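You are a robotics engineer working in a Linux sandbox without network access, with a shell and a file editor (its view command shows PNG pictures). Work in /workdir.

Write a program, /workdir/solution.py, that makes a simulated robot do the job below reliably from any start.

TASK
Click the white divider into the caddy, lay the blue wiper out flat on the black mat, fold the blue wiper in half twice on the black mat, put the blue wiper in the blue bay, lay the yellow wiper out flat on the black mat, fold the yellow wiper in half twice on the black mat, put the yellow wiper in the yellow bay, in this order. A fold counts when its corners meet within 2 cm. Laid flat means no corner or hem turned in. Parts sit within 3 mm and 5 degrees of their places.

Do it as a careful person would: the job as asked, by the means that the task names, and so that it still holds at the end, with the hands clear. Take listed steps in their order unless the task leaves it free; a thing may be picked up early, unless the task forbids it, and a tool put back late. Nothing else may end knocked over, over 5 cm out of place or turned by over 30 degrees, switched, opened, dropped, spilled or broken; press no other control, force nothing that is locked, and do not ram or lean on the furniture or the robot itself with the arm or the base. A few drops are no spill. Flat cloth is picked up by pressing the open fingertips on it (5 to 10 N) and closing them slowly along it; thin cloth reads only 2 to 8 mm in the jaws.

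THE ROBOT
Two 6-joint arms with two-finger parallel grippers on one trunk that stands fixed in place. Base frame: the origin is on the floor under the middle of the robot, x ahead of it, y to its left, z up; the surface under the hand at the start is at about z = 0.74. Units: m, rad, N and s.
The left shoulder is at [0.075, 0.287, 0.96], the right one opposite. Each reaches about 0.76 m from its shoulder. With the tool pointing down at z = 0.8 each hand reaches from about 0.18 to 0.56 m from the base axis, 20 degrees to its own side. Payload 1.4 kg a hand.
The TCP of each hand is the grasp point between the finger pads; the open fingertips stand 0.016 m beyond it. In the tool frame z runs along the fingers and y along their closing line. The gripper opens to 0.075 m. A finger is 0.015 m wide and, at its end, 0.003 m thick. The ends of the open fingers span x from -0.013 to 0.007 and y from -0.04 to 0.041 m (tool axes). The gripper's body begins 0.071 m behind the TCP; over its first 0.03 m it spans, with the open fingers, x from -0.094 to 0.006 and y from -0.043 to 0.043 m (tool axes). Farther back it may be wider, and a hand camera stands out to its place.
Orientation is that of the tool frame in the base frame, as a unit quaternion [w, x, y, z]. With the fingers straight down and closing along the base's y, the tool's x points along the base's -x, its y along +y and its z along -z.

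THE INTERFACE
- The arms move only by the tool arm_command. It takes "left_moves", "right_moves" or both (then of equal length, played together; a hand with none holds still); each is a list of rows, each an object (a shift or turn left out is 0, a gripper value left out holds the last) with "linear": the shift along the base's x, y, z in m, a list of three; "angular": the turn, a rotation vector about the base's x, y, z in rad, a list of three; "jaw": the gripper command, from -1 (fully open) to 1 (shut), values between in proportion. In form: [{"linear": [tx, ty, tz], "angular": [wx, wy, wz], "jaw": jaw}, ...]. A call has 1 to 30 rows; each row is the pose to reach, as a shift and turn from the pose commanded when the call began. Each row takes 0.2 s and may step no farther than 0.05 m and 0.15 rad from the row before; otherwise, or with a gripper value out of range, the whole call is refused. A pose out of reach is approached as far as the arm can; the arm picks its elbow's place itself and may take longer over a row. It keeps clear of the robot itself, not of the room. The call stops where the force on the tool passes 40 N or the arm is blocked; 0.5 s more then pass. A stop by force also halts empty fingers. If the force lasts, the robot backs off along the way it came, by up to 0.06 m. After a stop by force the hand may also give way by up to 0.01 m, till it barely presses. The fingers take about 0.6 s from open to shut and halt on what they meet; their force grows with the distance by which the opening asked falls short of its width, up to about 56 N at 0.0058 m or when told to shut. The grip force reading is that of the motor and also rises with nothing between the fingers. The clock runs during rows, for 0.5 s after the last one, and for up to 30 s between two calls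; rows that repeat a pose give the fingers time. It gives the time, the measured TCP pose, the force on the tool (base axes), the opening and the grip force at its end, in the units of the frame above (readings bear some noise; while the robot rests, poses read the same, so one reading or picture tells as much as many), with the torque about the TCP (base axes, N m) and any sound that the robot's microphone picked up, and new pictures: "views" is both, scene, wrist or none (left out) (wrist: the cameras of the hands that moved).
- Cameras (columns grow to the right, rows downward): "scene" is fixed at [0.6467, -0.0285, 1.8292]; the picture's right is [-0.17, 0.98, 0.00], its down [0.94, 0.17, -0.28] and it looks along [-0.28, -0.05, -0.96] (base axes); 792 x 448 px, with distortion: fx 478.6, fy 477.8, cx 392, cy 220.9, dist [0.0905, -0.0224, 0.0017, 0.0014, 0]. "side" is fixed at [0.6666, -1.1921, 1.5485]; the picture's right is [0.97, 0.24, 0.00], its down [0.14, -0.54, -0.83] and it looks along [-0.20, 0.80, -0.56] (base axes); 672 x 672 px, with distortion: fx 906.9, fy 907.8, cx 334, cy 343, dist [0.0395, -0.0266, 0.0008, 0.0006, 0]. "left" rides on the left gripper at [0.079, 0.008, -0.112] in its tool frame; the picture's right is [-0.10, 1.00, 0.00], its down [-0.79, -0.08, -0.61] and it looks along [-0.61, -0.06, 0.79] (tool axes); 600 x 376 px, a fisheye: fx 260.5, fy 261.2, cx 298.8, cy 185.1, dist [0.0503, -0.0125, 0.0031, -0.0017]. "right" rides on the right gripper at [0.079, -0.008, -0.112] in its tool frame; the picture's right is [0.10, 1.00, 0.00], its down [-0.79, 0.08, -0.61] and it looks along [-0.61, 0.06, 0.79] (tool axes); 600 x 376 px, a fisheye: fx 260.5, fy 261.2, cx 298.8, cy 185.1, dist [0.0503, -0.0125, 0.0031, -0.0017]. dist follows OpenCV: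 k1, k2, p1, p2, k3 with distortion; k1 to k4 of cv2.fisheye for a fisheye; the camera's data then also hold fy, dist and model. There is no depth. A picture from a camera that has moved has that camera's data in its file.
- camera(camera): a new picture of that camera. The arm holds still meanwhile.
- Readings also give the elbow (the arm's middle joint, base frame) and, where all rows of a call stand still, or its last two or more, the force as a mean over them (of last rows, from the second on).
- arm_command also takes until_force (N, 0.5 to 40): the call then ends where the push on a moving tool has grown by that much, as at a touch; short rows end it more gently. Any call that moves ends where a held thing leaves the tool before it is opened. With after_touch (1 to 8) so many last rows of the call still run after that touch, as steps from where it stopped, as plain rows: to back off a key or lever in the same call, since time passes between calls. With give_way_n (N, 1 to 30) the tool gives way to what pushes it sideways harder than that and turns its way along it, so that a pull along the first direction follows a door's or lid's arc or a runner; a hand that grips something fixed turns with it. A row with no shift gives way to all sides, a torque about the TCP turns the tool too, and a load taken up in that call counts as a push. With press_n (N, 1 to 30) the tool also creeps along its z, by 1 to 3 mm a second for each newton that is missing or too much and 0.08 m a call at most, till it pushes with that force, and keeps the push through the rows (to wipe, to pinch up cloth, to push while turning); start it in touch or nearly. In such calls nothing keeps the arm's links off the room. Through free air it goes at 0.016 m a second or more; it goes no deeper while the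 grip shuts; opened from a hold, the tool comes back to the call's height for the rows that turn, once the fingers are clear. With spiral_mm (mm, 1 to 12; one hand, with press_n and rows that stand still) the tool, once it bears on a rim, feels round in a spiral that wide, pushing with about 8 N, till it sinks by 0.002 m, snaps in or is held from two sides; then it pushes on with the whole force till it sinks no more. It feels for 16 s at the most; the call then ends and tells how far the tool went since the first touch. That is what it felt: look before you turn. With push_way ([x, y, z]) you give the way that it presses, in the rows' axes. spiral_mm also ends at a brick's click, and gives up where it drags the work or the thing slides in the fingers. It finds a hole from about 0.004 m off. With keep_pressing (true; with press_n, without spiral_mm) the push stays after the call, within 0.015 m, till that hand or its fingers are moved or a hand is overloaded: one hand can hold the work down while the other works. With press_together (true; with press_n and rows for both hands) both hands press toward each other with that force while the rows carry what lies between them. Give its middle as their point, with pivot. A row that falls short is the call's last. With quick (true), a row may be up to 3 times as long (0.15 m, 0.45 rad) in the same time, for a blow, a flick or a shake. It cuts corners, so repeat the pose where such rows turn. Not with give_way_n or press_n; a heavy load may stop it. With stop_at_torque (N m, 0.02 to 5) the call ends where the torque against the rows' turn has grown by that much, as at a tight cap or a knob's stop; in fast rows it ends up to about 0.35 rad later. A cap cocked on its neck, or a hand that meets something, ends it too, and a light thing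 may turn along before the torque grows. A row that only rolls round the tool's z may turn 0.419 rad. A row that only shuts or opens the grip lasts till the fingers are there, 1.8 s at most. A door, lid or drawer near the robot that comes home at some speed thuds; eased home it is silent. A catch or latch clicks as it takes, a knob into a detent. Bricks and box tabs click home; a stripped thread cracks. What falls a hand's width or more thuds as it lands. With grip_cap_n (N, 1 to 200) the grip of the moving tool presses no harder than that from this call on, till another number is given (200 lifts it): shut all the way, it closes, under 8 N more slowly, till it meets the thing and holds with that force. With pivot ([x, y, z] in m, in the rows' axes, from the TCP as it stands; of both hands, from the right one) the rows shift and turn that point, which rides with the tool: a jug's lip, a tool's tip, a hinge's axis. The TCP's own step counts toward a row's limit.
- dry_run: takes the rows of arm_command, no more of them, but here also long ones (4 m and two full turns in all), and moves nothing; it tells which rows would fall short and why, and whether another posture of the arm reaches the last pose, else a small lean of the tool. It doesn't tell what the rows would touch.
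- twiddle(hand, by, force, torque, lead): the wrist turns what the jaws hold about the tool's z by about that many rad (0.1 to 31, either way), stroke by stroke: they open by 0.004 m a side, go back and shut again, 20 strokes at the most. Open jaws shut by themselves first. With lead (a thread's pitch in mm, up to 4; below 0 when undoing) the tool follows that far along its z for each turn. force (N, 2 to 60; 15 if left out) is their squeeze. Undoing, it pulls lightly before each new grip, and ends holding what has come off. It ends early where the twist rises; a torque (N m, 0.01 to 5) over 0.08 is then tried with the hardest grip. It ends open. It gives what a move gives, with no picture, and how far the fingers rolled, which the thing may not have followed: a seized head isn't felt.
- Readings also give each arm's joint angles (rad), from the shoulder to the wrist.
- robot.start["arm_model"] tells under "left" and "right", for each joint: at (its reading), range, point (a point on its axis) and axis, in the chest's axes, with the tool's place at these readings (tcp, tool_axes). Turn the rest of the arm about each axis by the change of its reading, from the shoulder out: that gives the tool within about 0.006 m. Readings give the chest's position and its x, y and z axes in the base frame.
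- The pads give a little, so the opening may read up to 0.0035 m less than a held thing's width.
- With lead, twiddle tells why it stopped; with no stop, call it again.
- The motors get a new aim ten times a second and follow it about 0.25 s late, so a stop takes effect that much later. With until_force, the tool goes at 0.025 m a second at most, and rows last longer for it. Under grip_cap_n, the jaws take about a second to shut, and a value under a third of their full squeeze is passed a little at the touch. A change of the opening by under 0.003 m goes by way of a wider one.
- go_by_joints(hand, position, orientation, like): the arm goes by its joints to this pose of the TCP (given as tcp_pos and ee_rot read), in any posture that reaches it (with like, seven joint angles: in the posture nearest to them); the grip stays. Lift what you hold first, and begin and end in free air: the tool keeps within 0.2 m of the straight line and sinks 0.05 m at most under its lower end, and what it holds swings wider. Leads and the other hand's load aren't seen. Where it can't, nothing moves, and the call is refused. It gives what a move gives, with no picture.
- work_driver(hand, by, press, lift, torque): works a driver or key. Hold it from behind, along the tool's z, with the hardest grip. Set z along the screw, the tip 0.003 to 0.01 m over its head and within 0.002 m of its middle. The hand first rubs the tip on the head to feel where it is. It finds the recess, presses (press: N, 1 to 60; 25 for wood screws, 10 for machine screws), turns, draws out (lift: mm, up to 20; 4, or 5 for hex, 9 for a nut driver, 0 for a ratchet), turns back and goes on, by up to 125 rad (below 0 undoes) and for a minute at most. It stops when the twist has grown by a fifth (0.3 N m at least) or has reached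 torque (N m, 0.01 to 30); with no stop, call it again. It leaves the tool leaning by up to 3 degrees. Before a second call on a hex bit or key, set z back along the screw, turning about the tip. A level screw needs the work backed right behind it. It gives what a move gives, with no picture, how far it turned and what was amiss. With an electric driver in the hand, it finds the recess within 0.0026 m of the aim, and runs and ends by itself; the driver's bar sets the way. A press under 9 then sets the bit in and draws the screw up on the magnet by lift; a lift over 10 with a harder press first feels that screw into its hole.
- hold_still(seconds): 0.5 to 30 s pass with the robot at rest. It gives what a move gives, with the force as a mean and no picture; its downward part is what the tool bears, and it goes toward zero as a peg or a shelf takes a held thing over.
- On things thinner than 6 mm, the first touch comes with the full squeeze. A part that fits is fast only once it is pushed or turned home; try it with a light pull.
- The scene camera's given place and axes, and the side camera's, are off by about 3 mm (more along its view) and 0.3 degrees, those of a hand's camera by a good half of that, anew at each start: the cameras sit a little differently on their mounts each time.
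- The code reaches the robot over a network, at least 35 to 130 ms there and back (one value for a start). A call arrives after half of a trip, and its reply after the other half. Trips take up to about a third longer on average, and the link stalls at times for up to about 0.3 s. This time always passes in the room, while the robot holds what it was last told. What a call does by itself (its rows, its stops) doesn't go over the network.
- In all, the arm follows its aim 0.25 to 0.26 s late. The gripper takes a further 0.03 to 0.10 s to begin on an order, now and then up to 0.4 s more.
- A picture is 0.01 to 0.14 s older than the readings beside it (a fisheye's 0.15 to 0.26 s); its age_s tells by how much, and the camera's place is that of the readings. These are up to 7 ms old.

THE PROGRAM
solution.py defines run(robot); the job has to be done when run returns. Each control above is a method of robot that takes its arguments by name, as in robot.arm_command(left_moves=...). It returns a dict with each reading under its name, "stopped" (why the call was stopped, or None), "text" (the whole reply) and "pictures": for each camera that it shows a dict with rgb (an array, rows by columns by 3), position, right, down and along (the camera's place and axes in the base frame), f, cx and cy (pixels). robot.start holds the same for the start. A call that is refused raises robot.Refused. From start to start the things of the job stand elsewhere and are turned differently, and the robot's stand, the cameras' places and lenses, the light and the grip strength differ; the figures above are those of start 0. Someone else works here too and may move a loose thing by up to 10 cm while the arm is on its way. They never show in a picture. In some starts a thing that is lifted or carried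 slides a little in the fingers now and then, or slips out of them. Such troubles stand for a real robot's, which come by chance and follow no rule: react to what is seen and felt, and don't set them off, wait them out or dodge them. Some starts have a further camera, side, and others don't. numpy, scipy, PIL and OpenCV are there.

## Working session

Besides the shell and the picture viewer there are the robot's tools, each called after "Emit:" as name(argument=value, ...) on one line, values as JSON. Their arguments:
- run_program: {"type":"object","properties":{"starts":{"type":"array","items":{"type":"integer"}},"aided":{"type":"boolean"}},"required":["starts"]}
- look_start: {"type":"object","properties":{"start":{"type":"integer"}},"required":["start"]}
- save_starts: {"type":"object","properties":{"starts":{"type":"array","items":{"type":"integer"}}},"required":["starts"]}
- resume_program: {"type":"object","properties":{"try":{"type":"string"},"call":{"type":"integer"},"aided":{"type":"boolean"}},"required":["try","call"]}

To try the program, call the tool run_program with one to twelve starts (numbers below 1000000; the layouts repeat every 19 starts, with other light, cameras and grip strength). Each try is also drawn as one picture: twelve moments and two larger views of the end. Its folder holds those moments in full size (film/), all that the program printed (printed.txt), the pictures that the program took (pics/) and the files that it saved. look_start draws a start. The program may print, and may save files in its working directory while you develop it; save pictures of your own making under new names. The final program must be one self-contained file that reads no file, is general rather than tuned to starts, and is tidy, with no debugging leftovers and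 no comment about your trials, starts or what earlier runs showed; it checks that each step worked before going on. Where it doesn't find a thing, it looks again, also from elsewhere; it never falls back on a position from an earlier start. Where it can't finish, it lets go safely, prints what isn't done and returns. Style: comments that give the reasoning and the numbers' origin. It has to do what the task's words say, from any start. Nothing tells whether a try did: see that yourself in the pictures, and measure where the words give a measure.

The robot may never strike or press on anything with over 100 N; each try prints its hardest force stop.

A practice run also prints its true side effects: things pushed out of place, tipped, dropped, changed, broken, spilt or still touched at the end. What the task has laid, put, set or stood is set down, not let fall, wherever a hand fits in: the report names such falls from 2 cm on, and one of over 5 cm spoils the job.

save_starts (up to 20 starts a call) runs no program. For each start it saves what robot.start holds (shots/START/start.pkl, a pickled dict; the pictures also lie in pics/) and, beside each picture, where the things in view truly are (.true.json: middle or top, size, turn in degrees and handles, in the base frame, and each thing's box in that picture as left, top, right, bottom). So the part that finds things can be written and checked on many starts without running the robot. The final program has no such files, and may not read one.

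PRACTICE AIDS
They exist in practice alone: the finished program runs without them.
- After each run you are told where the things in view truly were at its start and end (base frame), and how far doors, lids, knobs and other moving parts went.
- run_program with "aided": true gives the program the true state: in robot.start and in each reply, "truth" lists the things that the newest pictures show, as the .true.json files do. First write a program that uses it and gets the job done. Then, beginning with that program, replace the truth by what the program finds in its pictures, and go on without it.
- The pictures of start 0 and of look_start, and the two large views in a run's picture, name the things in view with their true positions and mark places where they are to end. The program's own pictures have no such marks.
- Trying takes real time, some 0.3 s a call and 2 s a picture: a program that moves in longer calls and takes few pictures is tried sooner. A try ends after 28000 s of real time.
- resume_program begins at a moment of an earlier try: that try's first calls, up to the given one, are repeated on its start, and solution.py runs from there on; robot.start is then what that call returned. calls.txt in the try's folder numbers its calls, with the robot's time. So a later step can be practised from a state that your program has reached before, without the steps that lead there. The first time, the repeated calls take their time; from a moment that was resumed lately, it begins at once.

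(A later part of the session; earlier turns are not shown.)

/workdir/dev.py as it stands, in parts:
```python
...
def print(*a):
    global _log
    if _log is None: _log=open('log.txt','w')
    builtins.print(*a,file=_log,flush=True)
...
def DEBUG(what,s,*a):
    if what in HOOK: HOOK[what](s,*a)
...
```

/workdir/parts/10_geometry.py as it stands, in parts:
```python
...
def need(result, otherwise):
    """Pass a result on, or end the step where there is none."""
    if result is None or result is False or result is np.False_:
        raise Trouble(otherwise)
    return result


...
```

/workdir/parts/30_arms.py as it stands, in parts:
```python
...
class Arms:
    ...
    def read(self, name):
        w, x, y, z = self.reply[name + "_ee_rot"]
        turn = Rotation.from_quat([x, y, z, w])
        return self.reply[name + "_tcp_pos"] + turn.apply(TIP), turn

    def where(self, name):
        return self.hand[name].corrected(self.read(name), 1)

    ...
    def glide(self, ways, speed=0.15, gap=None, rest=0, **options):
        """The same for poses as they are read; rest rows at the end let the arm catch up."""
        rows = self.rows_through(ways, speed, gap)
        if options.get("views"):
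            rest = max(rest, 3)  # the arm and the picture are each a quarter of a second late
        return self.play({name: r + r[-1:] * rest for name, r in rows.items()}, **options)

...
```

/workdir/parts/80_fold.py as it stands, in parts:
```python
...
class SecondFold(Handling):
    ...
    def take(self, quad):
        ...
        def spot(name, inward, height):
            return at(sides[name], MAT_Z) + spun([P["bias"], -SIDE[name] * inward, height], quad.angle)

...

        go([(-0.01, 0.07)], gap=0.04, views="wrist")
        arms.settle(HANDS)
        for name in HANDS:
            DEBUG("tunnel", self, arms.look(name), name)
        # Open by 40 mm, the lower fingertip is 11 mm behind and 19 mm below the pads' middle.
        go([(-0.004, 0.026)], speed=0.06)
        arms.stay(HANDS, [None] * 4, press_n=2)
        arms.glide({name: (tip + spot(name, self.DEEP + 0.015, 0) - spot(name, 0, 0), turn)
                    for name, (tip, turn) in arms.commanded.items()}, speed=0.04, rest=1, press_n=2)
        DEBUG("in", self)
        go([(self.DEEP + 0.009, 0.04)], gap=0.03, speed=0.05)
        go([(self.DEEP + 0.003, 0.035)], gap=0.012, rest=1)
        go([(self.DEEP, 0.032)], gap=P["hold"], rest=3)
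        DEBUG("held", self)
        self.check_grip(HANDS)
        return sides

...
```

```bash
cd /workdir; cat parts/60_outline.py; cat dev.py; cat lg
```

```text
# ----------------------------------------------------------------------------------------------
# Seeing a wiper: a square of stiffish cloth, known by its colour and read by its outline.
# ----------------------------------------------------------------------------------------------

WIPER_SIDE, PLY = 0.285, 0.0025


def hue(view, colour):
    """How much of the colour each point has: in grey levels, and as 1 for cloth, 0 for the mat."""
    red, _, blue = np.moveaxis(cv2.GaussianBlur(view.rgb, (0, 0), 1), -1, 0)
    tint, usual = (blue - red, 0.44) if colour == "blue" else (red - blue, 0.66)
    return tint, tint / (blue + red + 20) / usual


def cloth_mask(view, colour):
    """Where a top view shows the colour, with the border halfway through the lens's blur."""
    tint, share = hue(view, colour)
    rough, blur = share > 0.57, round(0.003 / view.pitch)
    border = morph(rough, cv2.MORPH_GRADIENT, blur)
    full = cv2.dilate(tint, np.ones((2 * blur + 5,) * 2))
    return np.where(border, tint > 0.45 * full, rough) & view.seen


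class Corner:
    """A corner of an outline, with the directions in which its two edges leave it."""

    def __init__(self, points, index):
        # The edges are read from 6 to 24 mm off the corner, where the lens has not rounded them.
        edges = [points[(index + s * np.arange(3, 13)) % len(points)] for s in (1, -1)]
        self.ahead, self.back = (unit(np.polyfit(np.arange(10), e, 1)[0]) for e in edges)
        self.index, self.tip = index, points[index]
        self.angle = (heading(self.back) - heading(self.ahead)) % 360
        self.inward = heading(self.ahead) + self.angle / 2
        normals = np.cross(UP, [self.ahead, self.back])
        offsets = [(e - self.tip) @ n for e, n in zip(edges, normals)]
        beyond = np.linalg.lstsq(normals, np.mean(offsets, 1), rcond=0.2)[0]
        self.tip = self.tip + beyond
        # A corner of the cloth itself is square and pointed; the end of a pleat is round.
        self.doubt = (((self.angle - 90) / 22) ** 2 + (max(norm(beyond) - 0.002, 0) / 0.003) ** 2
                      + (np.std(offsets, 1).max() / 0.0008) ** 2)


class Outline:
    """What shows of a wiper from above."""

    STEP = 0.002

    def __init__(self, view, mask):
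        self.view, self.mask = view, mask
        self.share = mask.sum() * (view.pitch / WIPER_SIDE) ** 2  # 1 when it lies flat
        self.middle = view.points[mask].mean(0)
        self.depth = cv2.distanceTransform(mask.astype(np.uint8), cv2.DIST_L2, 5) * view.pitch
        contours, _ = cv2.findContours(mask.astype(np.uint8), cv2.RETR_EXTERNAL,
                                       cv2.CHAIN_APPROX_NONE)
        ring = gaussian_filter1d(view.place(max(contours, key=len)), 1.5, axis=0, mode="wrap")
        way = np.cumsum(norm(ring - np.roll(ring, 1, axis=0), axis=1))
        self.points = np.column_stack([np.interp(np.arange(0, way[-1], self.STEP), way, axis,
                                                 period=way[-1]) for axis in ring.T])
        ahead, back = (np.roll(self.points, s, axis=0) - self.points for s in (-8, 8))
        self.bend = wrap(heading(ahead.T) - heading(-back.T))  # anticlockwise: above 0 if convex
        peaks = (self.bend == maximum_filter1d(self.bend, 15, mode="wrap")) & (self.bend > 35)
        self.corners = [Corner(self.points, index) for index in np.flatnonzero(peaks)]

    @classmethod
    def find(cls, cam, bench, colour):
        """The wiper-sized patch of the colour nearest to the mat, outside the caddy, or None."""
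        low, high = BENCH_LOW, BENCH_HIGH
        for pitch in (0.003, 0.001):
            view = TopView(cam, low, high, MAT_Z + PLY, pitch)
            mask = cloth_mask(view, colour) & (depth_inside(bench.caddy_outline(), view.points) < 0)
            _, labels = cv2.connectedComponents(morph(mask, cv2.MORPH_OPEN, 2).astype(np.uint8))
            shares = np.bincount(labels.ravel())[1:] * (pitch / WIPER_SIDE) ** 2
            sized = 1 + np.flatnonzero((shares > 0.08) & (shares < 1.2))
            distances = [norm(view.points[labels == label].mean(0) - bench.mat) for label in sized]
            if min(distances, default=1) > 0.6:  # beyond that, it is somebody else's cloth
                return None
            patch = labels == sized[np.argmin(distances)]
            low, high = view.points[patch].min(0) - 0.06, view.points[patch].max(0) + 0.06
        return cls(view, binary_fill_holes(patch))

    def hems(self):
        """(doubt, corner, next corner) for stretches that may be a whole hem, likeliest first."""
        found = []
        for first, second in itertools.permutations(self.corners, 2):
            steps = (second.index - first.index) % len(self.points)
            short = WIPER_SIDE - steps * self.STEP  # waves take up some of its length
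            if -0.03 < short < 0.15:
                bend = np.roll(self.bend, -first.index)[10:steps - 9]
                kinks = (min(bend.min(), 0) / 30) ** 2 + (max(bend.max(), 0) / 60) ** 2
                found.append((first.doubt + second.doubt + kinks + (short / 0.06) ** 2,
                              first, second))
        return sorted(found, key=lambda hem: hem[0])


class Quad:
    """The four-cornered figure that a spread or folded wiper's outline makes.

    Its corners run anticlockwise: near right, far right, far left, near left.
    """

    def __init__(self, outline):
        points = outline.points
        middle, size, angle = cv2.minAreaRect(points[:, :2].astype(np.float32))
        corners = np.roll(rectangle(at(middle, points[0, 2]), *size, angle),
                          round(angle / 90), axis=0)
        for _ in range(2):
            corners = np.array([self._meeting(points, corners[i], corners[[i - 1, i - 3]])
                                for i in range(4)])
        self.corners, self.middle = corners, corners.mean(0)
        edges = np.roll(corners, -1, axis=0) - corners
        self.sides = norm(edges, axis=1)
        self.angle = np.average(wrap(heading(edges.T) - [0, 90, 180, 270]), weights=self.sides)
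        apart = norm(points[:, None] - corners, axis=-1)
        outs = np.array([toward(self.angle + 90 * i - 135) for i in range(4)])
        reach, aside = points @ outs.T, points @ np.cross(UP, outs).T
        # The outline's width 5 mm short of each tip: 15 mm with blur, twice that if turned in.
        self.bluntness = np.ma.array(aside, mask=reach < reach.max(0) - 0.005).ptp(0).filled()
        self.waviness = np.abs(depth_inside(corners, points[apart.min(1) > 0.025])).max(initial=0)

    @staticmethod
    def _meeting(points, corner, neighbours):
        """Where the two edges meet, read far enough from the corner to skip a turned-in tip."""
        normals, offsets = [], []
        for along in map(unit, neighbours - corner):
            across = np.cross(UP, along)
            s, t = (points - corner) @ along, (points - corner) @ across
            near = (s > 0.022) & (s < 0.07) & (np.abs(t) < 0.8 * s)
            slope, offset = np.polyfit(s[near], t[near], 1) if near.sum() > 9 else (0, 0)
            normals.append(across - np.clip(slope, -0.5, 0.5) * along)
            offsets.append(offset)
        return corner + np.linalg.lstsq(normals, offsets, rcond=None)[0]


"""Development layer: loads the parts, logs to log.txt, keeps the truth."""
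import glob, time, os, re, builtins, pickle, traceback
for _f in sorted(glob.glob('/workdir/parts/*.py')): exec(compile(open(_f).read(),_f,'exec'))
A=np.array
np.set_printoptions(suppress=True,linewidth=200,precision=4)
_log=None
def print(*a):
    global _log
    if _log is None: _log=open('log.txt','w')
    builtins.print(*a,file=_log,flush=True)
TRUTH={}
class Spy:
    def __init__(s,robot): s.r=robot; s.start=robot.start; s.Refused=robot.Refused; s.n=0; s.t=robot.start.get('t',0); s.keep(robot.start)
    def keep(s,r):
        for x in r.get('truth',[]): TRUTH[x['name']]=x
    def __getattr__(s,name):
        def f(**kw):
            t0=time.time(); r=getattr(s.r,name)(**kw); s.n+=1; s.keep(r)
            if name=='arm_command':
                who='/'.join(x.name for x in traceback.extract_stack()[:-1] if x.name not in('play','g','<module>','_run_code','_run_module_as_main','run','move'))[-26:]
                o=''
                for h in HANDS:
                    if h+'_moves' in kw: o+=' | %s %s F%s gap %.1f g%.0f'%(h[0],r[h+'_tcp_pos'],r.get(h+'_mean force',r[h+'_force']),r[h+'_finger_gap']*1e3,r[h+'_grasp_force'])
                print('#%d %s t%.0f(+%.1f)'%(s.n,who,r['t'],r['t']-s.t)+o); s.t=r['t']
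                for l in r['text'].split('\n'):
                    if not l.startswith(('t:','left_','right_','chest','left joints','right joints','stops so far')): print('      >>',l[:170])
            return r
        return f
_learn=Hand.learn
def learn(s,tip,turn,e,sp):
    g=s.error(tip,turn); _learn(s,tip,turn,e,sp); n=s.error(tip,turn)
    print('   look',s.name[0],np.degrees(n[:3]).round(1),(n[3:]*1e3).round(1),'change',np.degrees(n[:3]-g[:3]).round(1),((n-g)[3:]*1e3).round(1),'sd %.1f'%(np.sqrt(np.diag(sp)[3:].max())*1e3))
Hand.learn=learn
def guard(f):
    def g(robot):
        try: f(Spy(robot))
        except Exception: print(traceback.format_exc()); builtins.print('EXC')
    return g
def seed(): return int(re.search(r'start(\d+)',os.getcwd()).group(1))
def own(name): return A(TRUTH[name+' wiper']['own_corners'])
def show(n):
    t=TRUTH.get(n+' wiper')
    if t: print('   TRUTH',n,t['own_corners'],t['lies_open'],t['top_z'])
_n=[0]
def save(im,label=''):
    im=np.ascontiguousarray(np.clip(im,0,255).astype(np.uint8)); cv2.putText(im,label,(4,im.shape[0]-6),0,0.45,(255,255,255),1)
    _n[0]+=1; cv2.imwrite('s%03d.png'%_n[0],im[:,:,::-1]); print('SNAP',_n[0],label)
def snap(c,name,label='',mid=None,r=(0.27,0.3),res=0.0016):
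    m=A(TRUTH['black mat']['top'] if mid is None else mid)
    v=TopView(c,m[:2]-r,m[:2]+r,0.744,res); im=np.clip(v.rgb,0,255).astype(np.uint8)
    for i,p in enumerate(own(name)):
        q=tuple(np.round(v.cell(p)).astype(int)); cv2.circle(im,q,2,(255,0,0),-1); cv2.putText(im,str(i),q,0,0.45,(255,255,255),1)
    save(im,label); show(name)
def tipview(c,label=''): save(cv2.resize(c['rgb'][60:240,190:410],None,fx=1.5,fy=1.5,interpolation=cv2.INTER_CUBIC),label)
def true_arms(robot):
    if 'arm_model' not in robot.start: robot.start['arm_model']=pickle.load(open('/workdir/shots/%d/start.pkl'%(seed()%19),'rb'))['arm_model']
    a=Arms(robot)
    if 'black mat' not in TRUTH: a.picture('scene')
    m=A(TRUTH['black mat']['top']); k=at(TRUTH['wiper caddy']['centre'],0.744)
    a.landmarks=lambda eye:np.vstack([edge_points(rectangle(m,.43,.4,0),False,0,0.008),edge_points(rectangle(m+[.107,-.024,-.003],.714,1.192,0),True,0,0.015)]+[edge_points(rectangle(k+[s*.095,0,0],.151,.152,0),True,1,0.005) for s in(1,-1)])
    return a,m
def d_park(a,names=HANDS):
    a.move({n:(A([0.18,0.53*SIDE[n],0.93]),tool(45*SIDE[n])) for n in names},speed=0.2,views='scene'); a.settle(names); return a.picture('scene')
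def d_mask(f,name):
    v=(f[...,2]-f[...,0])/(f[...,2]+f[...,0]+20); return v>0.25 if name=='blue' else v<-0.38
def d_inward(c,name,p,r=0.03):
    v=TopView(c,p[:2]-r,p[:2]+r,p[2],0.001); d=v.points[d_mask(v.rgb,name)]-p; return heading(d[norm(d,axis=1)<r].mean(0))
def d_spot(p,diag,yaw,gap,m=0.01):
    y=toward(yaw+90); return A(p)+sum(e*(m+gap/2*abs(y@e)) for e in(toward(diag+45),toward(diag-45)))
def d_yaw(a,h,pts,cands):
    def cost(y):
        c=0
        for p,turn in pts:
            t=a.hand[h].least_tilt(p,y+turn); c+=1000 if t is None else t+0.1*abs(wrap(y+turn-a.hand[h].bearing(p)))
        return c
    return min(cands,key=cost)
def d_line(a,h,p,q,y0,y1,n=5,t0=0,t1=0): return [a.hand[h].pose(mix(p,q,k/n),mix(y0,y1,k/n),mix(t0,t1,k/n)) for k in range(1,n+1)]
def d_pinch(a,G,gap,F=7,n=3,pics=False,hover=0.07):
    """G: hand -> (tip on the surface, yaw[, tilt])"""
    P={h:a.hand[h].pose(*g) for h,g in G.items()}
    a.move({h:a.hand[h].pose(p+hover*UP,*yaw_and_tilt(R)) for h,(p,R) in P.items()},gap=gap,rest=1,views='wrist'); a.settle(P); [a.look(h) for h in P]
    a.move({h:[(p+.015*UP,R),(p+.002*UP,R)] for h,(p,R) in P.items()},speed=0.06)
    a.stay(P,[None]*5,press_n=F,views='wrist' if pics else None)
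    if pics: [tipview(a.picture(h),'press %d'%(gap*1e3)) for h in P]
    a.stay(P,list(np.linspace(gap,0,n+1)[1:]),press_n=F,views='wrist' if pics else None)
    if pics: [tipview(a.picture(h),'shut %.1f'%(a.gap(h)*1e3)) for h in P]
def must(ok):
    if not ok: raise Trouble('short')
def d_down(a,P,gap,F,hover=0.07):
    must(a.move({h:a.hand[h].pose(p+hover*UP,*yaw_and_tilt(R)) for h,(p,R) in P.items()},gap=gap,rest=1,views='wrist')); a.settle(P); [a.look(h) for h in P]
    for h in P: P[h]=a.hand[h].pose(P[h][0],*yaw_and_tilt(P[h][1]))
    must(a.move({h:[(p+.015*UP,R),(p+.002*UP,R)] for h,(p,R) in P.items()},speed=0.06))
    a.stay(P,[None]*4,press_n=F)
def d_slide(a,G,F=3,gap=0.01):
    """G: hand -> (point, yaw, shift)"""
    P={h:a.hand[h].pose(at(g[0],0.744),g[1]) for h,g in G.items()}
    d_down(a,P,gap,F)
    a.move({h:(a.where(h)[0]+G[h][2],a.where(h)[1]) for h in G},speed=0.04,press_n=F); a.rise(G,0.07)
def d_shut(a,names,gap,F=7,shift=None,n=4):
    if shift is None: a.stay(names,[gap/2,0,0],press_n=F)
    else: a.play({h:[(a.commanded[h][0]+shift[h]*min(k/n,1),a.commanded[h][1],gap*max(1-k/n,0)) for k in range(1,n+3)] for h in names},press_n=F)
def d_fold1(a,name,yaw0,gap,mg=0.014,tilt=36,H=0.8,zend=0.008,over=0.0):
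    C=own(name); C=C[np.argsort([heading(p-C.mean(0)) for p in C])] # near-right, far-right, far-left, near-left
    u=unit(at(C[1]+C[2]-C[0]-C[3],0)); v=np.cross(UP,u); mid=at(C.mean(0),0.744); P={}; sh={}; inner={}
    for h,i in(('left',2),('right',1)):
        s=SIDE[h]; yaw=heading(u)-yaw0*s; p=at(d_spot(C[i],heading(-u-s*v),yaw,gap,mg),0.744); P[h]=a.hand[h].pose(p,yaw)
        y=toward(yaw+90); y=y*np.sign(y@(-u-1.01*s*v)); sh[h]=y*gap/2; inner[h]=p+sh[h]
    d_down(a,P,gap,7); d_shut(a,HANDS,gap,shift={h:sh[h]*0.6 for h in HANDS}); print('TEST gaps',a.gap('left'),a.gap('right'))
    W={h:[] for h in HANDS}
    for h in HANDS:
        d=(inner[h]-mid)@u; base=inner[h]-d*u+SIDE[h]*v*0.006; y,t=yaw_and_tilt(P[h][1])
        for k in range(1,9):
            th=np.pi*k/8; W[h].append(a.hand[h].pose(base+u*(d*np.cos(th)-over*k/8)+UP*(H*d*np.sin(th)+zend*k/8),y,mix(t,tilt,k/8)))
    must(a.move({h:W[h][:4] for h in W},speed=0.1,views='wrist')); [save(a.picture(h)['rgb'][:260,100:500]) for h in HANDS]
    must(a.move({h:W[h][4:] for h in W},speed=0.1,rest=1,views='both')); [tipview(a.picture(h)) for h in HANDS]; sideview(a,name)
    return u,v,{h:W[h][-1] for h in W}
def sideview(a,name,r=130):
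    c=a.picture('side'); u,v=project(c,own(name).mean(0)).astype(int); save(cv2.resize(c['rgb'][max(v-r,0):v+r//2,max(u-r,0):u+r],None,fx=1.5,fy=1.5)); show(name)
def d_frame(name):
    C=own(name); C=C[np.argsort([heading(p-C.mean(0)) for p in C])]
< truncated lines 254-299 >
...return {h:[(p-way*s+UP*z,Rotation.from_rotvec(ax*np.radians(r))*R) for s,z,r in ws] for h,(p,R) in E.items()}
    must(a.move(seq((L+drag,L+clear,0)),speed=0.1,rest=4,views='wrist')); print('TEST hang',own('blue')[:,2])
    must(a.move(seq((L+drag-0.02,L-0.01,roll*0.2),(drag,zdrag,roll),(0,zend,roll)),speed=0.07,views='wrist'))
def d_foldE(a,name,gap=0.04,hold=0.004,F=12,mg=0.016,me=0.014,tilt=22,taut=0.002,roll=0,x0=0.36):
    c,v,u=d_strip(name); u=u*np.sign(u[1]); v=v*np.sign(v[0]); C=own(name); held=np.argsort(C@v)[:2]; free=np.argsort(C@v)[2:]
    def see(l,w=100): save(np.hstack([a.picture(h)['rgb'][40:250,300-w:300+w]*1.4 for h in HANDS]),l); print('TEST',l,a.gap('left'),a.gap('right'),a.reply['left_grasp_force'],a.reply['right_grasp_force'],own(name).tolist())
    p0=c-v*(0.14-me-gap/2)
    P={h:a.hand[h].pose(p0+SIDE[h]*u*(0.07-mg),heading(-SIDE[h]*u),tilt) for h in HANDS}
    d_down(a,P,gap,F); a.stay(HANDS,[gap*0.7,gap*0.35,hold,hold],press_n=F,views='wrist'); see('shut')
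    L=0.285-me-gap
    def go(*ws): return {h:[(p+UP*z+(x-p0[0])*v+SIDE[h]*u*taut,Rotation.from_rotvec(u*np.radians(r))*R) for x,z,r in ws] for h,(p,R) in P.items()}
    must(a.move(go((p0[0],0.02,0),(x0+0.04,L*0.7,0),(x0-0.03,L+0.035,0)),speed=0.1,rest=4,views='wrist')); see('hang')
    must(a.move(go((x0-0.02,L,0),(x0+0.14,L-0.125,0)),speed=0.07,rest=2,views='wrist')); see('half',200,['right'])
    e=own(name)[free].mean(0); xe=p0[0]+(e-p0)@v+me+gap; du=(e-p0)@u+0.07; print('TEST xe',xe,du)
    P={h:(p+du*u,R) for h,(p,R) in P.items()}
    must(a.move(go((xe+0.04,L-0.145,roll/2),(xe+0.005,0.04,roll),(xe-0.004,0.025,roll)),speed=0.06,rest=2,views='wrist')); see('over',200)
    must(a.move(go((xe,0.008,roll)),speed=0.04,rest=2,views='wrist')); see('down',200)
    a.stay(HANDS,[0.015,0.03,0.04,0.05],views='wrist'); see('open',200)
    a.rise(HANDS,0.06,speed=0.06,views='wrist'); see('off',200); spread(name,'free')
def runno(): return int(re.search(r'(\d+)_start',os.getcwd()).group(1))
def d_foldA(a,name,gap=0.072,hold=0.004,holdc=0.003,F=12,mg=0.024,tilt=28,taut=0.0,off=0.0,sg=1,n=3,x0=0.41,free=True):
    c,v,u=d_strip(name); u=u*np.sign(u[1]); v=v*np.sign(v[0]); C=own(name)
    def see(l,w=70): save(np.hstack([a.picture(h)['rgb'][5:235,300-w:300+w]*1.4 for h in HANDS]),l); print('TEST',l,a.gap('left'),a.gap('right'),a.reply['left_grasp_force'],a.reply['right_grasp_force'],own(name)[:,2],((own(name)-C)@v*1e3).round(),((own(name)-C)@u*1e3).round())
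    P={h:a.hand[h].pose(c+v*off+SIDE[h]*u*(0.07-mg),heading(-SIDE[h]*u),tilt) for h in HANDS}
    d_down(a,P,gap,F); a.stay(HANDS,list(np.linspace(gap,0.02,n+1)[1:]),press_n=F,views='wrist'); see('20')
    a.play({h:[(*a.commanded[h],g)]*2 for h,g in(('left',holdc),('right',hold))},press_n=F,views='wrist'); see('shut')
    def go(*ws): return {h:[(p+UP*z+(x-c[0])*v+SIDE[h]*u*taut,R) for x,z in ws] for h,(p,R) in P.items()}
    for k in range(2):
        if a.move(go((c[0],0.03),(c[0],0.15),(x0-sg*0.09,0.155)),speed=0.08,rest=4,views='wrist'): break
    see('hang')
    a.move(go((x0-sg*0.09,0.135),(x0+sg*0.08,0.012),(x0+sg*0.09,0.006)),speed=0.07,views='wrist'); spread(name,'laid'); save(a.picture('right')['rgb'][60:260,60:540]*1.3)
    if not free: return
    a.move({h:(a.where(h)[0]+0.006*UP,a.where(h)[1]) for h in HANDS},gap=0.03,rest=2)
    a.move({h:(a.where(h)[0]+0.05*UP+0.02*sg*v+SIDE[h]*u*0.03,a.where(h)[1]) for h in HANDS},speed=0.06,rest=2,views='wrist'); spread(name,'free'); save(a.picture('right')['rgb'][40:240,100:500]*1.3)
def d_plough(a,h,pin,out,gap,F=14,roll=2,hold=0.002,n=5,share=0.9,yaw=None,more=0,tilt=0):
    """pin: where the pinning finger stands; out: heading to the other finger"""
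    o=toward(out); b=a.hand[h].bearing(pin)
    if yaw is None: yaw=min((out+90,out-90),key=lambda y:abs(wrap(y-b)))
    p=at(pin,0.745)+o*gap/2+(toward(yaw)*0.007+UP*0.003)*(tilt>5); R=Rotation.from_rotvec(np.cross(UP,o)*np.radians(roll))*tool(yaw,tilt)
    must(a.move({h:(p+0.07*UP,R)},gap=gap,rest=1,views='wrist')); a.settle([h]); a.look(h)
    must(a.move({h:[(p+.015*UP,R),(p+.002*UP,R)]},speed=0.06)); a.stay([h],[None]*4,press_n=F)
    q,S=a.commanded[h]
    a.play({h:[(q-share*o*(gap-g)/2,lean(S,out,more*(1-g/gap)**2),g) for g in list(np.linspace(gap,hold,n+1)[1:])+[hold]]},press_n=F,views='wrist'); tipview(a.picture(h),'shut %.1f %.0f'%(a.gap(h)*1e3,a.reply[h+'_grasp_force']))
    return yaw
def lean(R,to,deg): return Rotation.from_rotvec(np.cross(UP,toward(to))*np.radians(deg))*R  # the wrist goes toward the heading
def d_held(a,h,name,l=''):
    C=own(name); p=a.where(h)[0]; i=np.sort(np.argsort(norm(C-p,axis=1))[:2]); print('TEST',l,h,'gap %.1f f %.0f'%(a.gap(h)*1e3,a.reply[h+'_grasp_force']),i,((C[i]-p)*1e3).round().tolist())
def d_foldC(a,name,lw=180,bite=0.024,out=0.014,mg=0.015,xfree=0.53,zrel=0.018,tl=45,t2=(30,18),flip=0,hold=0.002,over=0.012,F=14):
    c,v,u=d_strip(name); u=u*np.sign(u[1]); v=v*np.sign(v[0]); C=own(name); held=np.argsort(C@v)[:2]; free=np.argsort(C@v)[2:]; gap=bite+out; H=heading(v); K=at(C[held].mean(0),0.745)
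    def see(l,w=100,hs=HANDS): save(np.hstack([a.picture(h)['rgb'][30:260,300-w:300+w]*1.4 for h in hs]),l); print('TEST',l,a.gap('left'),a.gap('right'),a.reply['left_grasp_force'],a.reply['right_grasp_force'],own(name).tolist())
    K2=K; pr=K+v*bite+u*0.016; yr=d_plough(a,'right',pr,H+180,gap,hold=hold,F=F)
    a.move({'right':(pr+0.003*UP,lean(tool(yr),H-90,t2[1]))},views='wrist'); pairs(name,'right'); d_held(a,'right',name)
    pl=K+v*bite+u*(0.14-mg); yl=d_plough(a,'left',pl,H+180,gap,hold=0.001,F=8,tilt=tl); pairs(name,'left')
    P={'left':(pl,lean(tool(yl),H+90,t2[0])),'right':(pr,lean(tool(yr),H-90,t2[1]))}
    def go(*ws): return {h:[(p+UP*z+(x-pr[0])*v,lean(R,180,t)) for x,z,t in ws] for h,(p,R) in P.items()}
    L=0.285-bite; xc=xfree-0.1425; r=0.1425-bite
    must(a.move(go((pr[0],0.02,0),(0.36,0.36+L+0.07-xfree,10),(xc,r+0.015,0)),speed=0.07,rest=2,views='wrist')); a.settle(HANDS); [a.look(h) for h in HANDS]; see('half',200,['right'])
    e=own(name)[free].mean(0); xe=pr[0]+(e-pr)@v-bite+over; du=(e-K2)@u; print('TEST xe',xe,du)
    P={h:(p+du*u,R) for h,(p,R) in P.items()}
    must(a.move(go((xe-0.01,0.04,flip),(xe,zrel,flip)),speed=0.06,rest=2,views='wrist')); see('down',150,['right'])
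    o={'left':v if lw==180 else u,'right':v}
    a.play({h:[(a.commanded[h][0]+o[h]*g/2,a.commanded[h][1],g) for g in(0.015,0.03,0.045,0.045)] for h in HANDS},views='wrist'); tipview(a.picture('right'),'open')
    a.move({h:(a.where(h)[0]+0.06*UP+0.03*SIDE[h]*u,a.where(h)[1]) for h in HANDS},speed=0.06,views='wrist'); tipview(a.picture('right'),'off'); spread(name,'free'); d_park(a); sideview(a,name)
def tdiv(l=''):
    D=TRUTH['white divider']; K=TRUTH['wiper caddy']; print('TEST',l,'div-caddy',((A(D['centre'])-K['centre'])*1e3).round(),D['yaw'],D['tilt'],D['foot_top_z'],'caddy',K['centre'],K['yaw'])
def fix_start(robot):
    if 'arm_model' not in robot.start: robot.start['arm_model']=pickle.load(open('/workdir/shots/%d/start.pkl'%(seed()%19),'rb'))['arm_model']
def keep(c,label):
    _n[0]+=1; pickle.dump((dict(c,rgb=np.clip(c['rgb'],0,255).astype(np.uint8)),dict(TRUTH)),open('k%03d_%s.pkl'%(_n[0],label),'wb'))
def sideat(a,p,r=110,k=1.5,l=''):
    c=a.picture('side'); u,v=project(c,p).astype(int); save(cv2.resize(c['rgb'][max(v-r,0):v+r*3//4,max(u-r,0):u+r],None,fx=k,fy=k),l)
def d_tow(a,name,bay,pin,yaw,zc=0.812,tilt=0):
    h='right'; W=[(at(pin,0.76),tool(yaw,tilt))]; tail=pin-toward(yaw-90)*0.08; p=pin.copy(); stage=at(bay,0)+[0,0.17,0]
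    while p[1]>bay[1]+0.13:
        p=p+unit([np.clip((bay[0]-p[0])*12,-1,1),-1,0])*0.02; d=unit(at(p-tail,0)); tail=p-d*0.08
        W.append((at(p,np.interp(p[1]-bay[1],[0.13,0.2],[zc,0.76])),tool(wrap(heading(d)+90),tilt)))
    for k in range(2):
        if a.move({h:W},speed=0.07,views='wrist'): break
    spread(name,'at wall'); sideat(a,p)
    R=tool(0,tilt); a.move({h:(at(bay,zc)+[0,0.03,0],R)},speed=0.06,views='wrist'); a.look(h); spread(name,'over'); sideat(a,bay+[0,0.05,0])
    a.move({h:[(at(bay,0.78)+[0,-0.03,0],R),(at(bay,0.757)+[0,-0.055,0],R)]},speed=0.05,views='wrist'); spread(name,'down'); sideat(a,bay)
    a.play({h:[(a.commanded[h][0],a.commanded[h][1],g) for g in(0.02,0.03,0.04,0.04)]}); spread(name,'open')
    a.rise([h],0.08,speed=0.06,views='wrist'); spread(name,'free'); save(a.picture(h)['rgb'][:260,100:500]); sideat(a,bay); show(name)
def DEBUG(what,s,*a):
    if what in HOOK: HOOK[what](s,*a)
HOOK={}
_see=Handling.see
def see(s):
    o=_see(s); m=s.bench.mat+[0,0.15*(o.middle[1]>s.bench.mat[1]+0.2),0]; v=TopView(LAST[0],m-[.26,.23,0],m+[.26,.29,0],o.view.z,.001); im=np.clip(v.rgb,0,255).astype(np.uint8); I=lambda p:tuple(np.round(v.cell(p)).astype(int))
    if s.colour+' wiper' in TRUTH:
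        e=s.bench.mat-TRUTH['black mat']['top']
        for i,p in enumerate(own(s.colour)+e): cv2.circle(im,I(p),3,(255,0,0),-1); cv2.putText(im,str(i),I(p),0,0.7,(255,255,255),2)
    H=o.hems()
    if H: cv2.line(im,I(H[0][1].tip),I(H[0][2].tip),(0,255,0),1)
    x,y=I(s.bench.mat+[0,0.15*(o.middle[1]>s.bench.mat[1]+0.2),0]); t=TRUTH.get(s.colour+' wiper',{})
    save(cv2.resize(im,(300,300),interpolation=cv2.INTER_AREA),'%.2f/%s d%.1f'%(o.share,t.get('lies_open'),H[0][0] if H else 99)); show(s.colour)
    pickle.dump((o.points,o.share,dict(TRUTH),s.colour,s.bench.mat),open('o%03d.pkl'%_n[0],'wb'))
    return o
Handling.see=see
HSKEW=lambda: 0 if seed()%4<2 else 90
SKEW=lambda first: 0 if seed()%4<2 else (45 if first else -45)

_pp={}
def _pressed(s,G): _pp.update({h:s.arms.picture(h) for h in G})
def _scooped(s,G):
    for h in G:
        if s.arms.gap(h)<0.0008 or s.arms.squeeze(h)<1.5: save(np.hstack([c['rgb'][70:230,230:370] for c in(_pp[h],s.arms.picture(h))]),'%s %d %d'%(h,G[h].yaw,G[h].tilt))
HOOK.update(pressed=_pressed,scooped=_scooped)

LAST=[None]; _ov=Workplace.overview
def ov(s): LAST[0]=_ov(s); return LAST[0]
Workplace.overview=ov

def sides(col,l=''):
    C=own(col); print('TEST',l,'sides',(norm((C-np.roll(C,-1,0))[:,:2],axis=1)*1e3).round(),'diag',(norm((C[:2]-C[2:])[:,:2],axis=1)*1e3).round(),'z',((C[:,2]-.744)*1e3).round(),C.mean(0)[:2].round(3),TRUTH[col+' wiper']['lies_open'],TRUTH[col+' wiper']['top_z'])

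def fold_hooks(col):
    def both(s,l,w=70,r=(60,240)): save(np.hstack([s.arms.picture(h)['rgb'][r[0]:r[1],300-w:300+w]*1.3 for h in HANDS]),l)
    def held(s): print('TEST held',[(s.arms.gap(h),s.arms.squeeze(h)) for h in HANDS]); both(s,'held',50)
    def hung(s): both(s,'hung',50,(20,300)); print('TEST hung',[s.arms.gap(h) for h in HANDS]); pairs(col,'hung')
    def free(s,c,h):
        if h=='right': save(c['rgb'][60:340,230:540]*1.3,'free')
    HOOK.update(hung1=lambda s:(s.arms.picture('right'),pairs(col,'hung1')),held=held,hung=hung,free=free,strip=lambda s:pairs(col,'strip'),half=lambda s:print('TEST half',(own(col)+s.bench.mat-TRUTH['black mat']['top']).round(3).tolist()),down=lambda s:(both(s,'down'),spread(col,'down')))

def d_ruck(f,quad,F=5,wide=0.072,L=55,deep=0.018,bias=0.0,way=-1,roll=0,pics=True,taut=0.002,up=0.017):
    a=f.arms; col=f.colour; C0=own(col); u=toward(quad.angle); v=toward(quad.angle+90)
    E=quad.corners[:2].mean(0)+bias*u; K=quad.corners[2:].mean(0)+bias*u
    def side(l,p=E):
        if pics and 'side' in a.robot.start.get('pictures',{'side':0}) or pics and seed()==2: sideat(a,p,70,2.2,l)
    P={'left':(f.surface(K-MARGIN*v)+PLY*UP,tool(quad.angle-90,27)),'right':(f.surface(E+0.016*v)+PLY*UP,tool(quad.angle+90,27))}
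    f.touch(P,{'left':PINCH,'right':wide},F)
    a.play({h:[(*a.commanded[h],g-d) for d in(PINCH/3,PINCH*2/3,PINCH,PINCH)] for h,g in(('left',PINCH),('right',wide))},press_n=F); f.tighten(['left'])
    a.rise(['right'],0.05)
    R=lean(tool(quad.angle),quad.angle-90,L); m=at(E,MAT_Z)
    must(a.move({'right':(m-0.03*v+0.05*UP,R)},gap=0.04,views='wrist')); a.settle(['right']); c=a.look('right')
    print('TEST moved',((own(col)-C0)@u*1e3).round(),'left gap',a.gap('left'),a.squeeze('left'))
    must(a.move({'right':[(m-0.015*v+0.021*UP,R),(m+deep*v+0.021*UP,R)]},speed=0.05,views='wrist'))
    if pics: save(a.picture('right')['rgb'][40:300,170:430]*1.3,'in')
    a.stay(['right'],[0.02,0,0],views='wrist'); print('TEST flat',a.gap('right'),a.squeeze('right'))
    drop=WIPER_SIDE/2-0.01; w=norm(K-E); mid=f.on_mat(A([0.42,quad.middle[1],MAT_Z]),0.15,0.15)+[way*0.06,0,0]
    def path(*st): return {'left':[f.hand['left'].leaning(mid+[-way*s,w/2-MARGIN+taut,z],tool(-90,15)) for s,z,r in st],
        'right':[f.hand['right'].leaning(mid+[-way*s,-w/2+deep,z+up*(1-r*0.5)],Rotation.from_rotvec([0,way*np.radians(roll*r),0])*lean(tool(0),-90,L)) for s,z,r in st]}
    s0=-way*(E[0]-mid[0])
    must(a.move(path((s0,0.06,0),(drop+0.06,drop+0.02,0)),speed=0.08,rest=4,views='wrist')); spread(col,'hung'); print('TEST gaps',a.gap('left'),a.gap('right'),((own(col).mean(0)-a.where('right')[0])*1e3).round())
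    if pics: save(a.picture('right')['rgb'][0:300,100:500]*1.3,'hung')
    must(a.move(path((drop+0.03,drop-0.015,0),(drop-0.03,drop-0.04,0.2),(0.01,0.016,1),(0,0.009,1)),speed=0.07,views='wrist')); spread(col,'laid')
    a.play({'left':[(*a.commanded['left'],g) for g in(0.018,0.035,0.035)],'right':[(*a.commanded['right'],g) for g in(0.008,0.012,0.012)]})
    p,S=a.where('right'); q,T=a.where('left')
    a.move({'right':[(p-S.apply([0,0,0.04]),S),(p-S.apply([0,0,0.04])+0.05*UP,S)],'left':[(q+0.03*UP,T),(q+0.07*UP,T)]},speed=0.05); a.settle(HANDS)
    a.move({'right':f.hand['right'].leaning(a.where('right')[0]-[0,0.05,0],tool(20,10))})

def page_hooks(col,pics=('in','held','down')):
    def both(s,l,w=110,r=(40,280),cs=None):
        cs=cs or [s.arms.picture(h) for h in (HANDS if l in pics else HANDS[:1])]
        if l in pics: save(np.hstack([c['rgb'][r[0]:r[1],300-w:300+w]*1.3 for c in cs]),l)
    def held(s): both(s,'held'); pairs(col,'held %s'%[(round(s.arms.gap(h)*1e3,1),round(s.arms.squeeze(h))) for h in HANDS])
    C0=[0]
    def mv(l): print('TEST moved',l,((own(col)-C0[0])*1e3).round().astype(int).tolist())
    def strip(s): pairs(col,'strip'); C0[0]=own(col)
    HOOK.update({'in':lambda s:both(s,'in'),'traced':lambda s:(both(s,'traced'),mv('traced')),'held':held,'strip':strip,'hung':lambda s:(both(s,'hung',190,(20,300)),print('TEST hung',((own(col)-s.arms.where('right')[0])*1e3).round().astype(int).tolist())),'down':lambda s:(both(s,'down'),spread(col,'down'))})
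#!/bin/bash
# lg first last [height] [regex] [lines]: sheet + short log
cd /workdir; date +%T; D=""; G=(); for n in $(seq -f %03g $1 $2); do D="$D $(ls -d runs/${n}_*)"; G+=("runs/${n}_*/s[0-9]*.png"); done
python3 sn.py 1950 ${3:-260} "${G[@]}"
for d in $D; do echo "== ${d#runs/} $(tail -1 $d/calls.txt | cut -d' ' -f1-3)"; grep -E "${4:->>|Trouble|Error|TEST|line }" $d/log.txt | grep -v 'TEST still\|raise Tr\|dev.py", line 36\|in need' | sed 's/^TEST //; s/^ *//; s/out of reach, approached as far as the arm can//; s/File "\/workdir\/parts\///' | cut -c1-${W:-170}; done | head -${5:-70}
```

```bash
cd /workdir; python3 - <<'E'
p='parts/80_fold.py'; s=open(p).read()
old=s[s.index("        arms.glide({name: (tip + spot(name, self.DEEP + 0.015"):s.index('        DEBUG("in", self)')]
new='''        floor = dict(arms.commanded)
        print("TEST floor", [(arms.where(name)[0][2] - MAT_Z).round(4) for name in HANDS])
        # Pushed along the mat, a leaning fingertip digs in: it has to pass just over it.
        need(any(arms.glide({name: [(tip + spot(name, inward, clear) - spot(name, 0, 0), turn)
                                    for inward in (0, self.DEEP + 0.014)]
                             for name, (tip, turn) in floor.items()}, speed=0.025, rest=1, until_force=15)
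                 for clear in (0.003, 0.005, 0.007)), "a finger sticks on the mat")
        print("TEST in", [(arms.where(name)[0][2] - MAT_Z).round(4) for name in HANDS])
'''
s=s.replace(old,new); open(p,'w').write(s)
E
grep -E "take|glide" runs/095*/log.txt | cut -c1-220 | head -12
```

```text
#3 take/touch/travel/glide t272(+13.9) | l [0.47, 0.0369, 0.8321] F[-1.86, 0.68, 0.62] gap 72.4 g0 | r [0.469, -0.0938, 0.8325] F[-3.19, -0.49, 0.11] gap 71.5 g0
#4 take/touch/glide t275(+2.3) | l [0.4696, 0.0344, 0.7594] F[-1.6, 1.7, 5.5] gap 72.3 g0 | r [0.4654, -0.103, 0.7583] F[0.0, -1.0, 7.1] gap 71.5 g0
#5 take/touch/stay t276(+1.4) | l [0.4694, 0.0345, 0.7591] F[-1.07, 1.65, 6.21] gap 72.3 g0 | r [0.4653, -0.1029, 0.7583] F[-0.49, -0.88, 7.07] gap 71.5 g0
#6 take/stay t278(+2.3) | l [0.4709, 0.0328, 0.7585] F[0.29, 0.8, 7.29] gap 40.1 g1 | r [0.466, -0.1012, 0.7581] F[0.79, -0.33, 7.16] gap 39.2 g2
#7 take/rise/glide t280(+1.4) | l [0.4692, 0.0338, 0.7972] F[1.6, -1.0, -1.4] gap 39.8 g0 | r [0.4652, -0.1023, 0.7965] F[-0.3, -0.5, -1.0] gap 39.3 g0
#8 take/go/glide t284(+4.1) | l [0.4712, 0.0618, 0.8182] F[0.64, 0.3, -0.32] gap 39.8 g0 | r [0.4673, -0.1317, 0.8227] F[0.78, -0.06, -0.35] gap 39.3 g0
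#9 take/go/glide t286(+1.5) | l [0.4724, 0.0545, 0.776] F[-3.6, -0.1, 1.0] gap 39.8 g0 | r [0.4679, -0.1232, 0.7818] F[-0.5, 0.7, -0.2] gap 39.3 g0
#10 take/stay t287(+1.4) | l [0.4722, 0.0545, 0.7675] F[-2.72, 0.65, 1.54] gap 39.8 g0 | r [0.4682, -0.1221, 0.7728] F[-2.9, -0.27, 2.03] gap 39.3 g0
#11 take/glide t288(+1.5) | l [0.4737, 0.0399, 0.7663] F[-0.9, 0.1, -0.7] gap 39.8 g0 | r [0.47, -0.1081, 0.7732] F[-1.7, -0.5, 1.1] gap 39.3 g0
#14 take/go/glide t290(+1.4) | l [0.4701, 0.0232, 0.7855] F[0.7, 0.1, -0.4] gap 30.0 g0 | r [0.4691, -0.0925, 0.7908] F[0.6, -1.0, -1.5] gap 30.3 g0
#15 take/go/glide t291(+1.5) | l [0.4704, 0.0279, 0.7815] F[0.7, -0.6, -0.6] gap 11.9 g0 | r [0.4696, -0.0977, 0.7883] F[0.4, 0.0, 0.1] gap 12.4 g0
#16 take/go/glide t293(+1.5) | l [0.47, 0.0308, 0.7782] F[1.68, -0.2, -0.6] gap 0.1 g42 | r [0.4698, -0.1003, 0.7856] F[-2.02, 0.28, 0.55] gap 1.7 g54
```

Emit:
resume_program(try="089_start2", call=85, aided=true)

```text
start 2: the program ran to its end; ended at 322 s after 25 calls; force stops 0; side effects: none; picture: runs/098_start2/film.png
truly, at the start (base frame, m): white divider middle [0.424, -0.333, 0.771], turned 2.0 degrees; blue wiper middle [0.321, 0.248, 0.762], its own corners [[0.276, 0.338, 0.741], [0.282, 0.236, 0.741], [0.331, 0.142, 0.741], [0.39, 0.315, 0.743]], 30% lying open; black mat top [0.47, -0.09, 0.743], turned -90.0 degrees; blue bay top [0.356, -0.46, 0.744], turned -90.0 degrees; yellow wiper middle [0.576, 0.195, 0.758], its own corners [[0.566, 0.26, 0.741], [0.625, 0.181, 0.741], [0.621, 0.081, 0.744], [0.458, 0.233, 0.741]], 33% lying open; yellow bay top [0.544, -0.46, 0.744], turned -90.0 degrees; wiper caddy middle [0.45, -0.46, 0.758], turned -90.0 degrees
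truly, at the end (base frame, m): white divider middle [0.424, -0.333, 0.771], turned 2.0 degrees; blue wiper middle [0.401, -0.042, 0.748], its own corners [[0.463, -0.1, 0.751], [0.458, -0.131, 0.751], [0.454, -0.134, 0.745], [0.444, -0.109, 0.749]], 28% lying open; black mat top [0.47, -0.09, 0.743], turned -90.0 degrees; blue bay top [0.356, -0.46, 0.744], turned -90.0 degrees; yellow wiper middle [0.576, 0.195, 0.758], its own corners [[0.566, 0.26, 0.741], [0.625, 0.181, 0.741], [0.621, 0.081, 0.744], [0.458, 0.233, 0.741]], 33% lying open; yellow bay top [0.544, -0.46, 0.744], turned -90.0 degrees; wiper caddy middle [0.45, -0.46, 0.758], turned -90.0 degrees; folded blue t-shirt middle [0.452, 0.801, 0.769], turned -89.0 degrees
```

Emit:
resume_program(try="090_start42", call=52, aided=true)

```text
start 42: the program ran to its end; ended at 202 s after 18 calls; force stops 0; side effects: wiper blue is still touched; picture: runs/099_start42/film.png
truly, at the start (base frame, m): white divider middle [0.428, -0.382, 0.771], turned -3.0 degrees; blue wiper middle [0.319, 0.212, 0.76], its own corners [[0.259, 0.302, 0.741], [0.279, 0.21, 0.741], [0.308, 0.121, 0.741], [0.396, 0.278, 0.743]], 29% lying open; black mat top [0.47, -0.14, 0.743], turned -90.0 degrees; blue bay top [0.356, -0.51, 0.744], turned -90.0 degrees; yellow wiper middle [0.588, 0.162, 0.758], its own corners [[0.612, 0.222, 0.743], [0.636, 0.136, 0.741], [0.6, 0.046, 0.745], [0.488, 0.24, 0.741]], 32% lying open; yellow bay top [0.544, -0.51, 0.744], turned -90.0 degrees; wiper caddy middle [0.45, -0.51, 0.758], turned -90.0 degrees
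truly, at the end (base frame, m): white divider middle [0.428, -0.382, 0.771], turned -3.0 degrees; blue wiper middle [0.57, -0.034, 0.846], its own corners [[0.592, -0.041, 0.761], [0.547, -0.021, 0.749], [0.583, -0.067, 0.784], [0.603, -0.121, 0.858]], 15% lying open; black mat top [0.47, -0.14, 0.743], turned -90.0 degrees; blue bay top [0.356, -0.51, 0.744], turned -90.0 degrees; yellow wiper middle [0.588, 0.161, 0.758], its own corners [[0.612, 0.222, 0.743], [0.636, 0.136, 0.741], [0.6, 0.045, 0.745], [0.488, 0.24, 0.741]], 32% lying open; yellow bay top [0.544, -0.51, 0.744], turned -90.0 degrees; wiper caddy middle [0.45, -0.51, 0.758], turned -90.0 degrees
EXC
```

Emit:
resume_program(try="091_start63", call=59, aided=true)

```text
start 63: the program ran to its end; ended at 239 s after 25 calls; force stops 0; side effects: none; picture: runs/100_start63/film.png
truly, at the start (base frame, m): white divider middle [0.374, -0.18, 0.771], turned 0.0 degrees; blue wiper middle [0.258, 0.406, 0.758], its own corners [[0.194, 0.498, 0.741], [0.236, 0.398, 0.741], [0.264, 0.302, 0.741], [0.332, 0.482, 0.743]], 32% lying open; black mat top [0.42, 0.06, 0.743], turned -90.0 degrees; blue bay top [0.306, -0.31, 0.744], turned -90.0 degrees; yellow wiper middle [0.522, 0.423, 0.757], its own corners [[0.493, 0.494, 0.741], [0.582, 0.436, 0.741], [0.597, 0.344, 0.741], [0.404, 0.427, 0.741]], 34% lying open; yellow bay top [0.494, -0.31, 0.744], turned -90.0 degrees; wiper caddy middle [0.4, -0.31, 0.758], turned -90.0 degrees
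truly, at the end (base frame, m): white divider middle [0.374, -0.182, 0.771], turned 1.0 degrees; blue wiper middle [0.258, 0.406, 0.758], its own corners [[0.194, 0.498, 0.741], [0.236, 0.398, 0.741], [0.264, 0.302, 0.741], [0.333, 0.481, 0.743]], 32% lying open; black mat top [0.42, 0.06, 0.743], turned -90.0 degrees; blue bay top [0.306, -0.31, 0.744], turned -90.0 degrees; yellow wiper middle [0.391, 0.013, 0.75], its own corners [[0.459, -0.053, 0.753], [0.45, -0.055, 0.751], [0.47, -0.047, 0.752], [0.459, -0.033, 0.75]], 26% lying open; yellow bay top [0.494, -0.31, 0.744], turned -90.0 degrees; wiper caddy middle [0.4, -0.31, 0.758], turned -90.0 degrees
```

```bash
/workdir/lg 98 100
```

```text
18:05:26
== 098_start2 110 321.8 s
strip [289. 144. 277. 143.] [12. 17. 15. 14.] 4 -1 [0.0132 0.0013 0.0025]
strip pairs [ 6.  3. -1.] [ 4.  1. -5.] top 0.753
floor [np.float64(0.0199), np.float64(0.0192)]
in [np.float64(0.0223), np.float64(0.0219)]
held [(1.2, 55), (1.8, 55)] pairs [ 8.  2. -1.] [ 3.  0. -6.] top 0.783
hung [[46, 15, -121], [-9, -23, -155], [-24, -29, -156], [22, -18, -75]]
down spread 34 [[0, 0, 0], [-4, -30, -1], [-8, -33, -7], [-19, -9, -3]] top 0.772
end spread 35 [[0, 0, 0], [-5, -31, 0], [-9, -34, -6], [-19, -9, -2]] top 0.772
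== 099_start42 70 201.6 s
strip [297. 143. 286. 142.] [19. 13. 15. 15.] 7 -1 [ 0.0046 -0.0086  0.0025]
strip pairs [11. -1. -2.] [5. 1. 1.] top 0.755
floor [np.float64(0.0192), np.float64(0.018)]
in [np.float64(0.0215), np.float64(0.0188)]
held [(1.1, 58), (1.9, 58)] pairs [17.  0. -2.] [-7.  4.  2.] top 0.781
File "solution.py", line 8, in run
80_fold.py", line 43, in run
80_fold.py", line 116, in turn_over
70_handling.py", line 129, in carry
70_handling.py", line 125, in check_grip
dev.Trouble: it is not in the fingers
== 100_start63 84 239.3 s
strip [286. 142. 283. 140.] [18. 15. 17. 15.] 2 -2 [ 0.0056 -0.0117  0.0025]
strip pairs [ 2. -4.  3.] [5. 0. 2.] top 0.755
floor [np.float64(0.0184), np.float64(0.0205)]
in [np.float64(0.0194), np.float64(0.0228)]
held [(2.1, 56), (2.7, 6)] pairs [ 3. -3.  4.] [6. 0. 2.] top 0.782
hung [[49, -22, -85], [-32, -23, -141], [-19, -18, -150], [45, -3, -99]]
down spread 24 [[0, 0, 0], [-8, -2, -3], [12, 6, -2], [1, 20, -4]] top 0.776
end spread 24 [[0, 0, 0], [-9, -2, -2], [11, 6, -1], [0, 20, -3]] top 0.774
```

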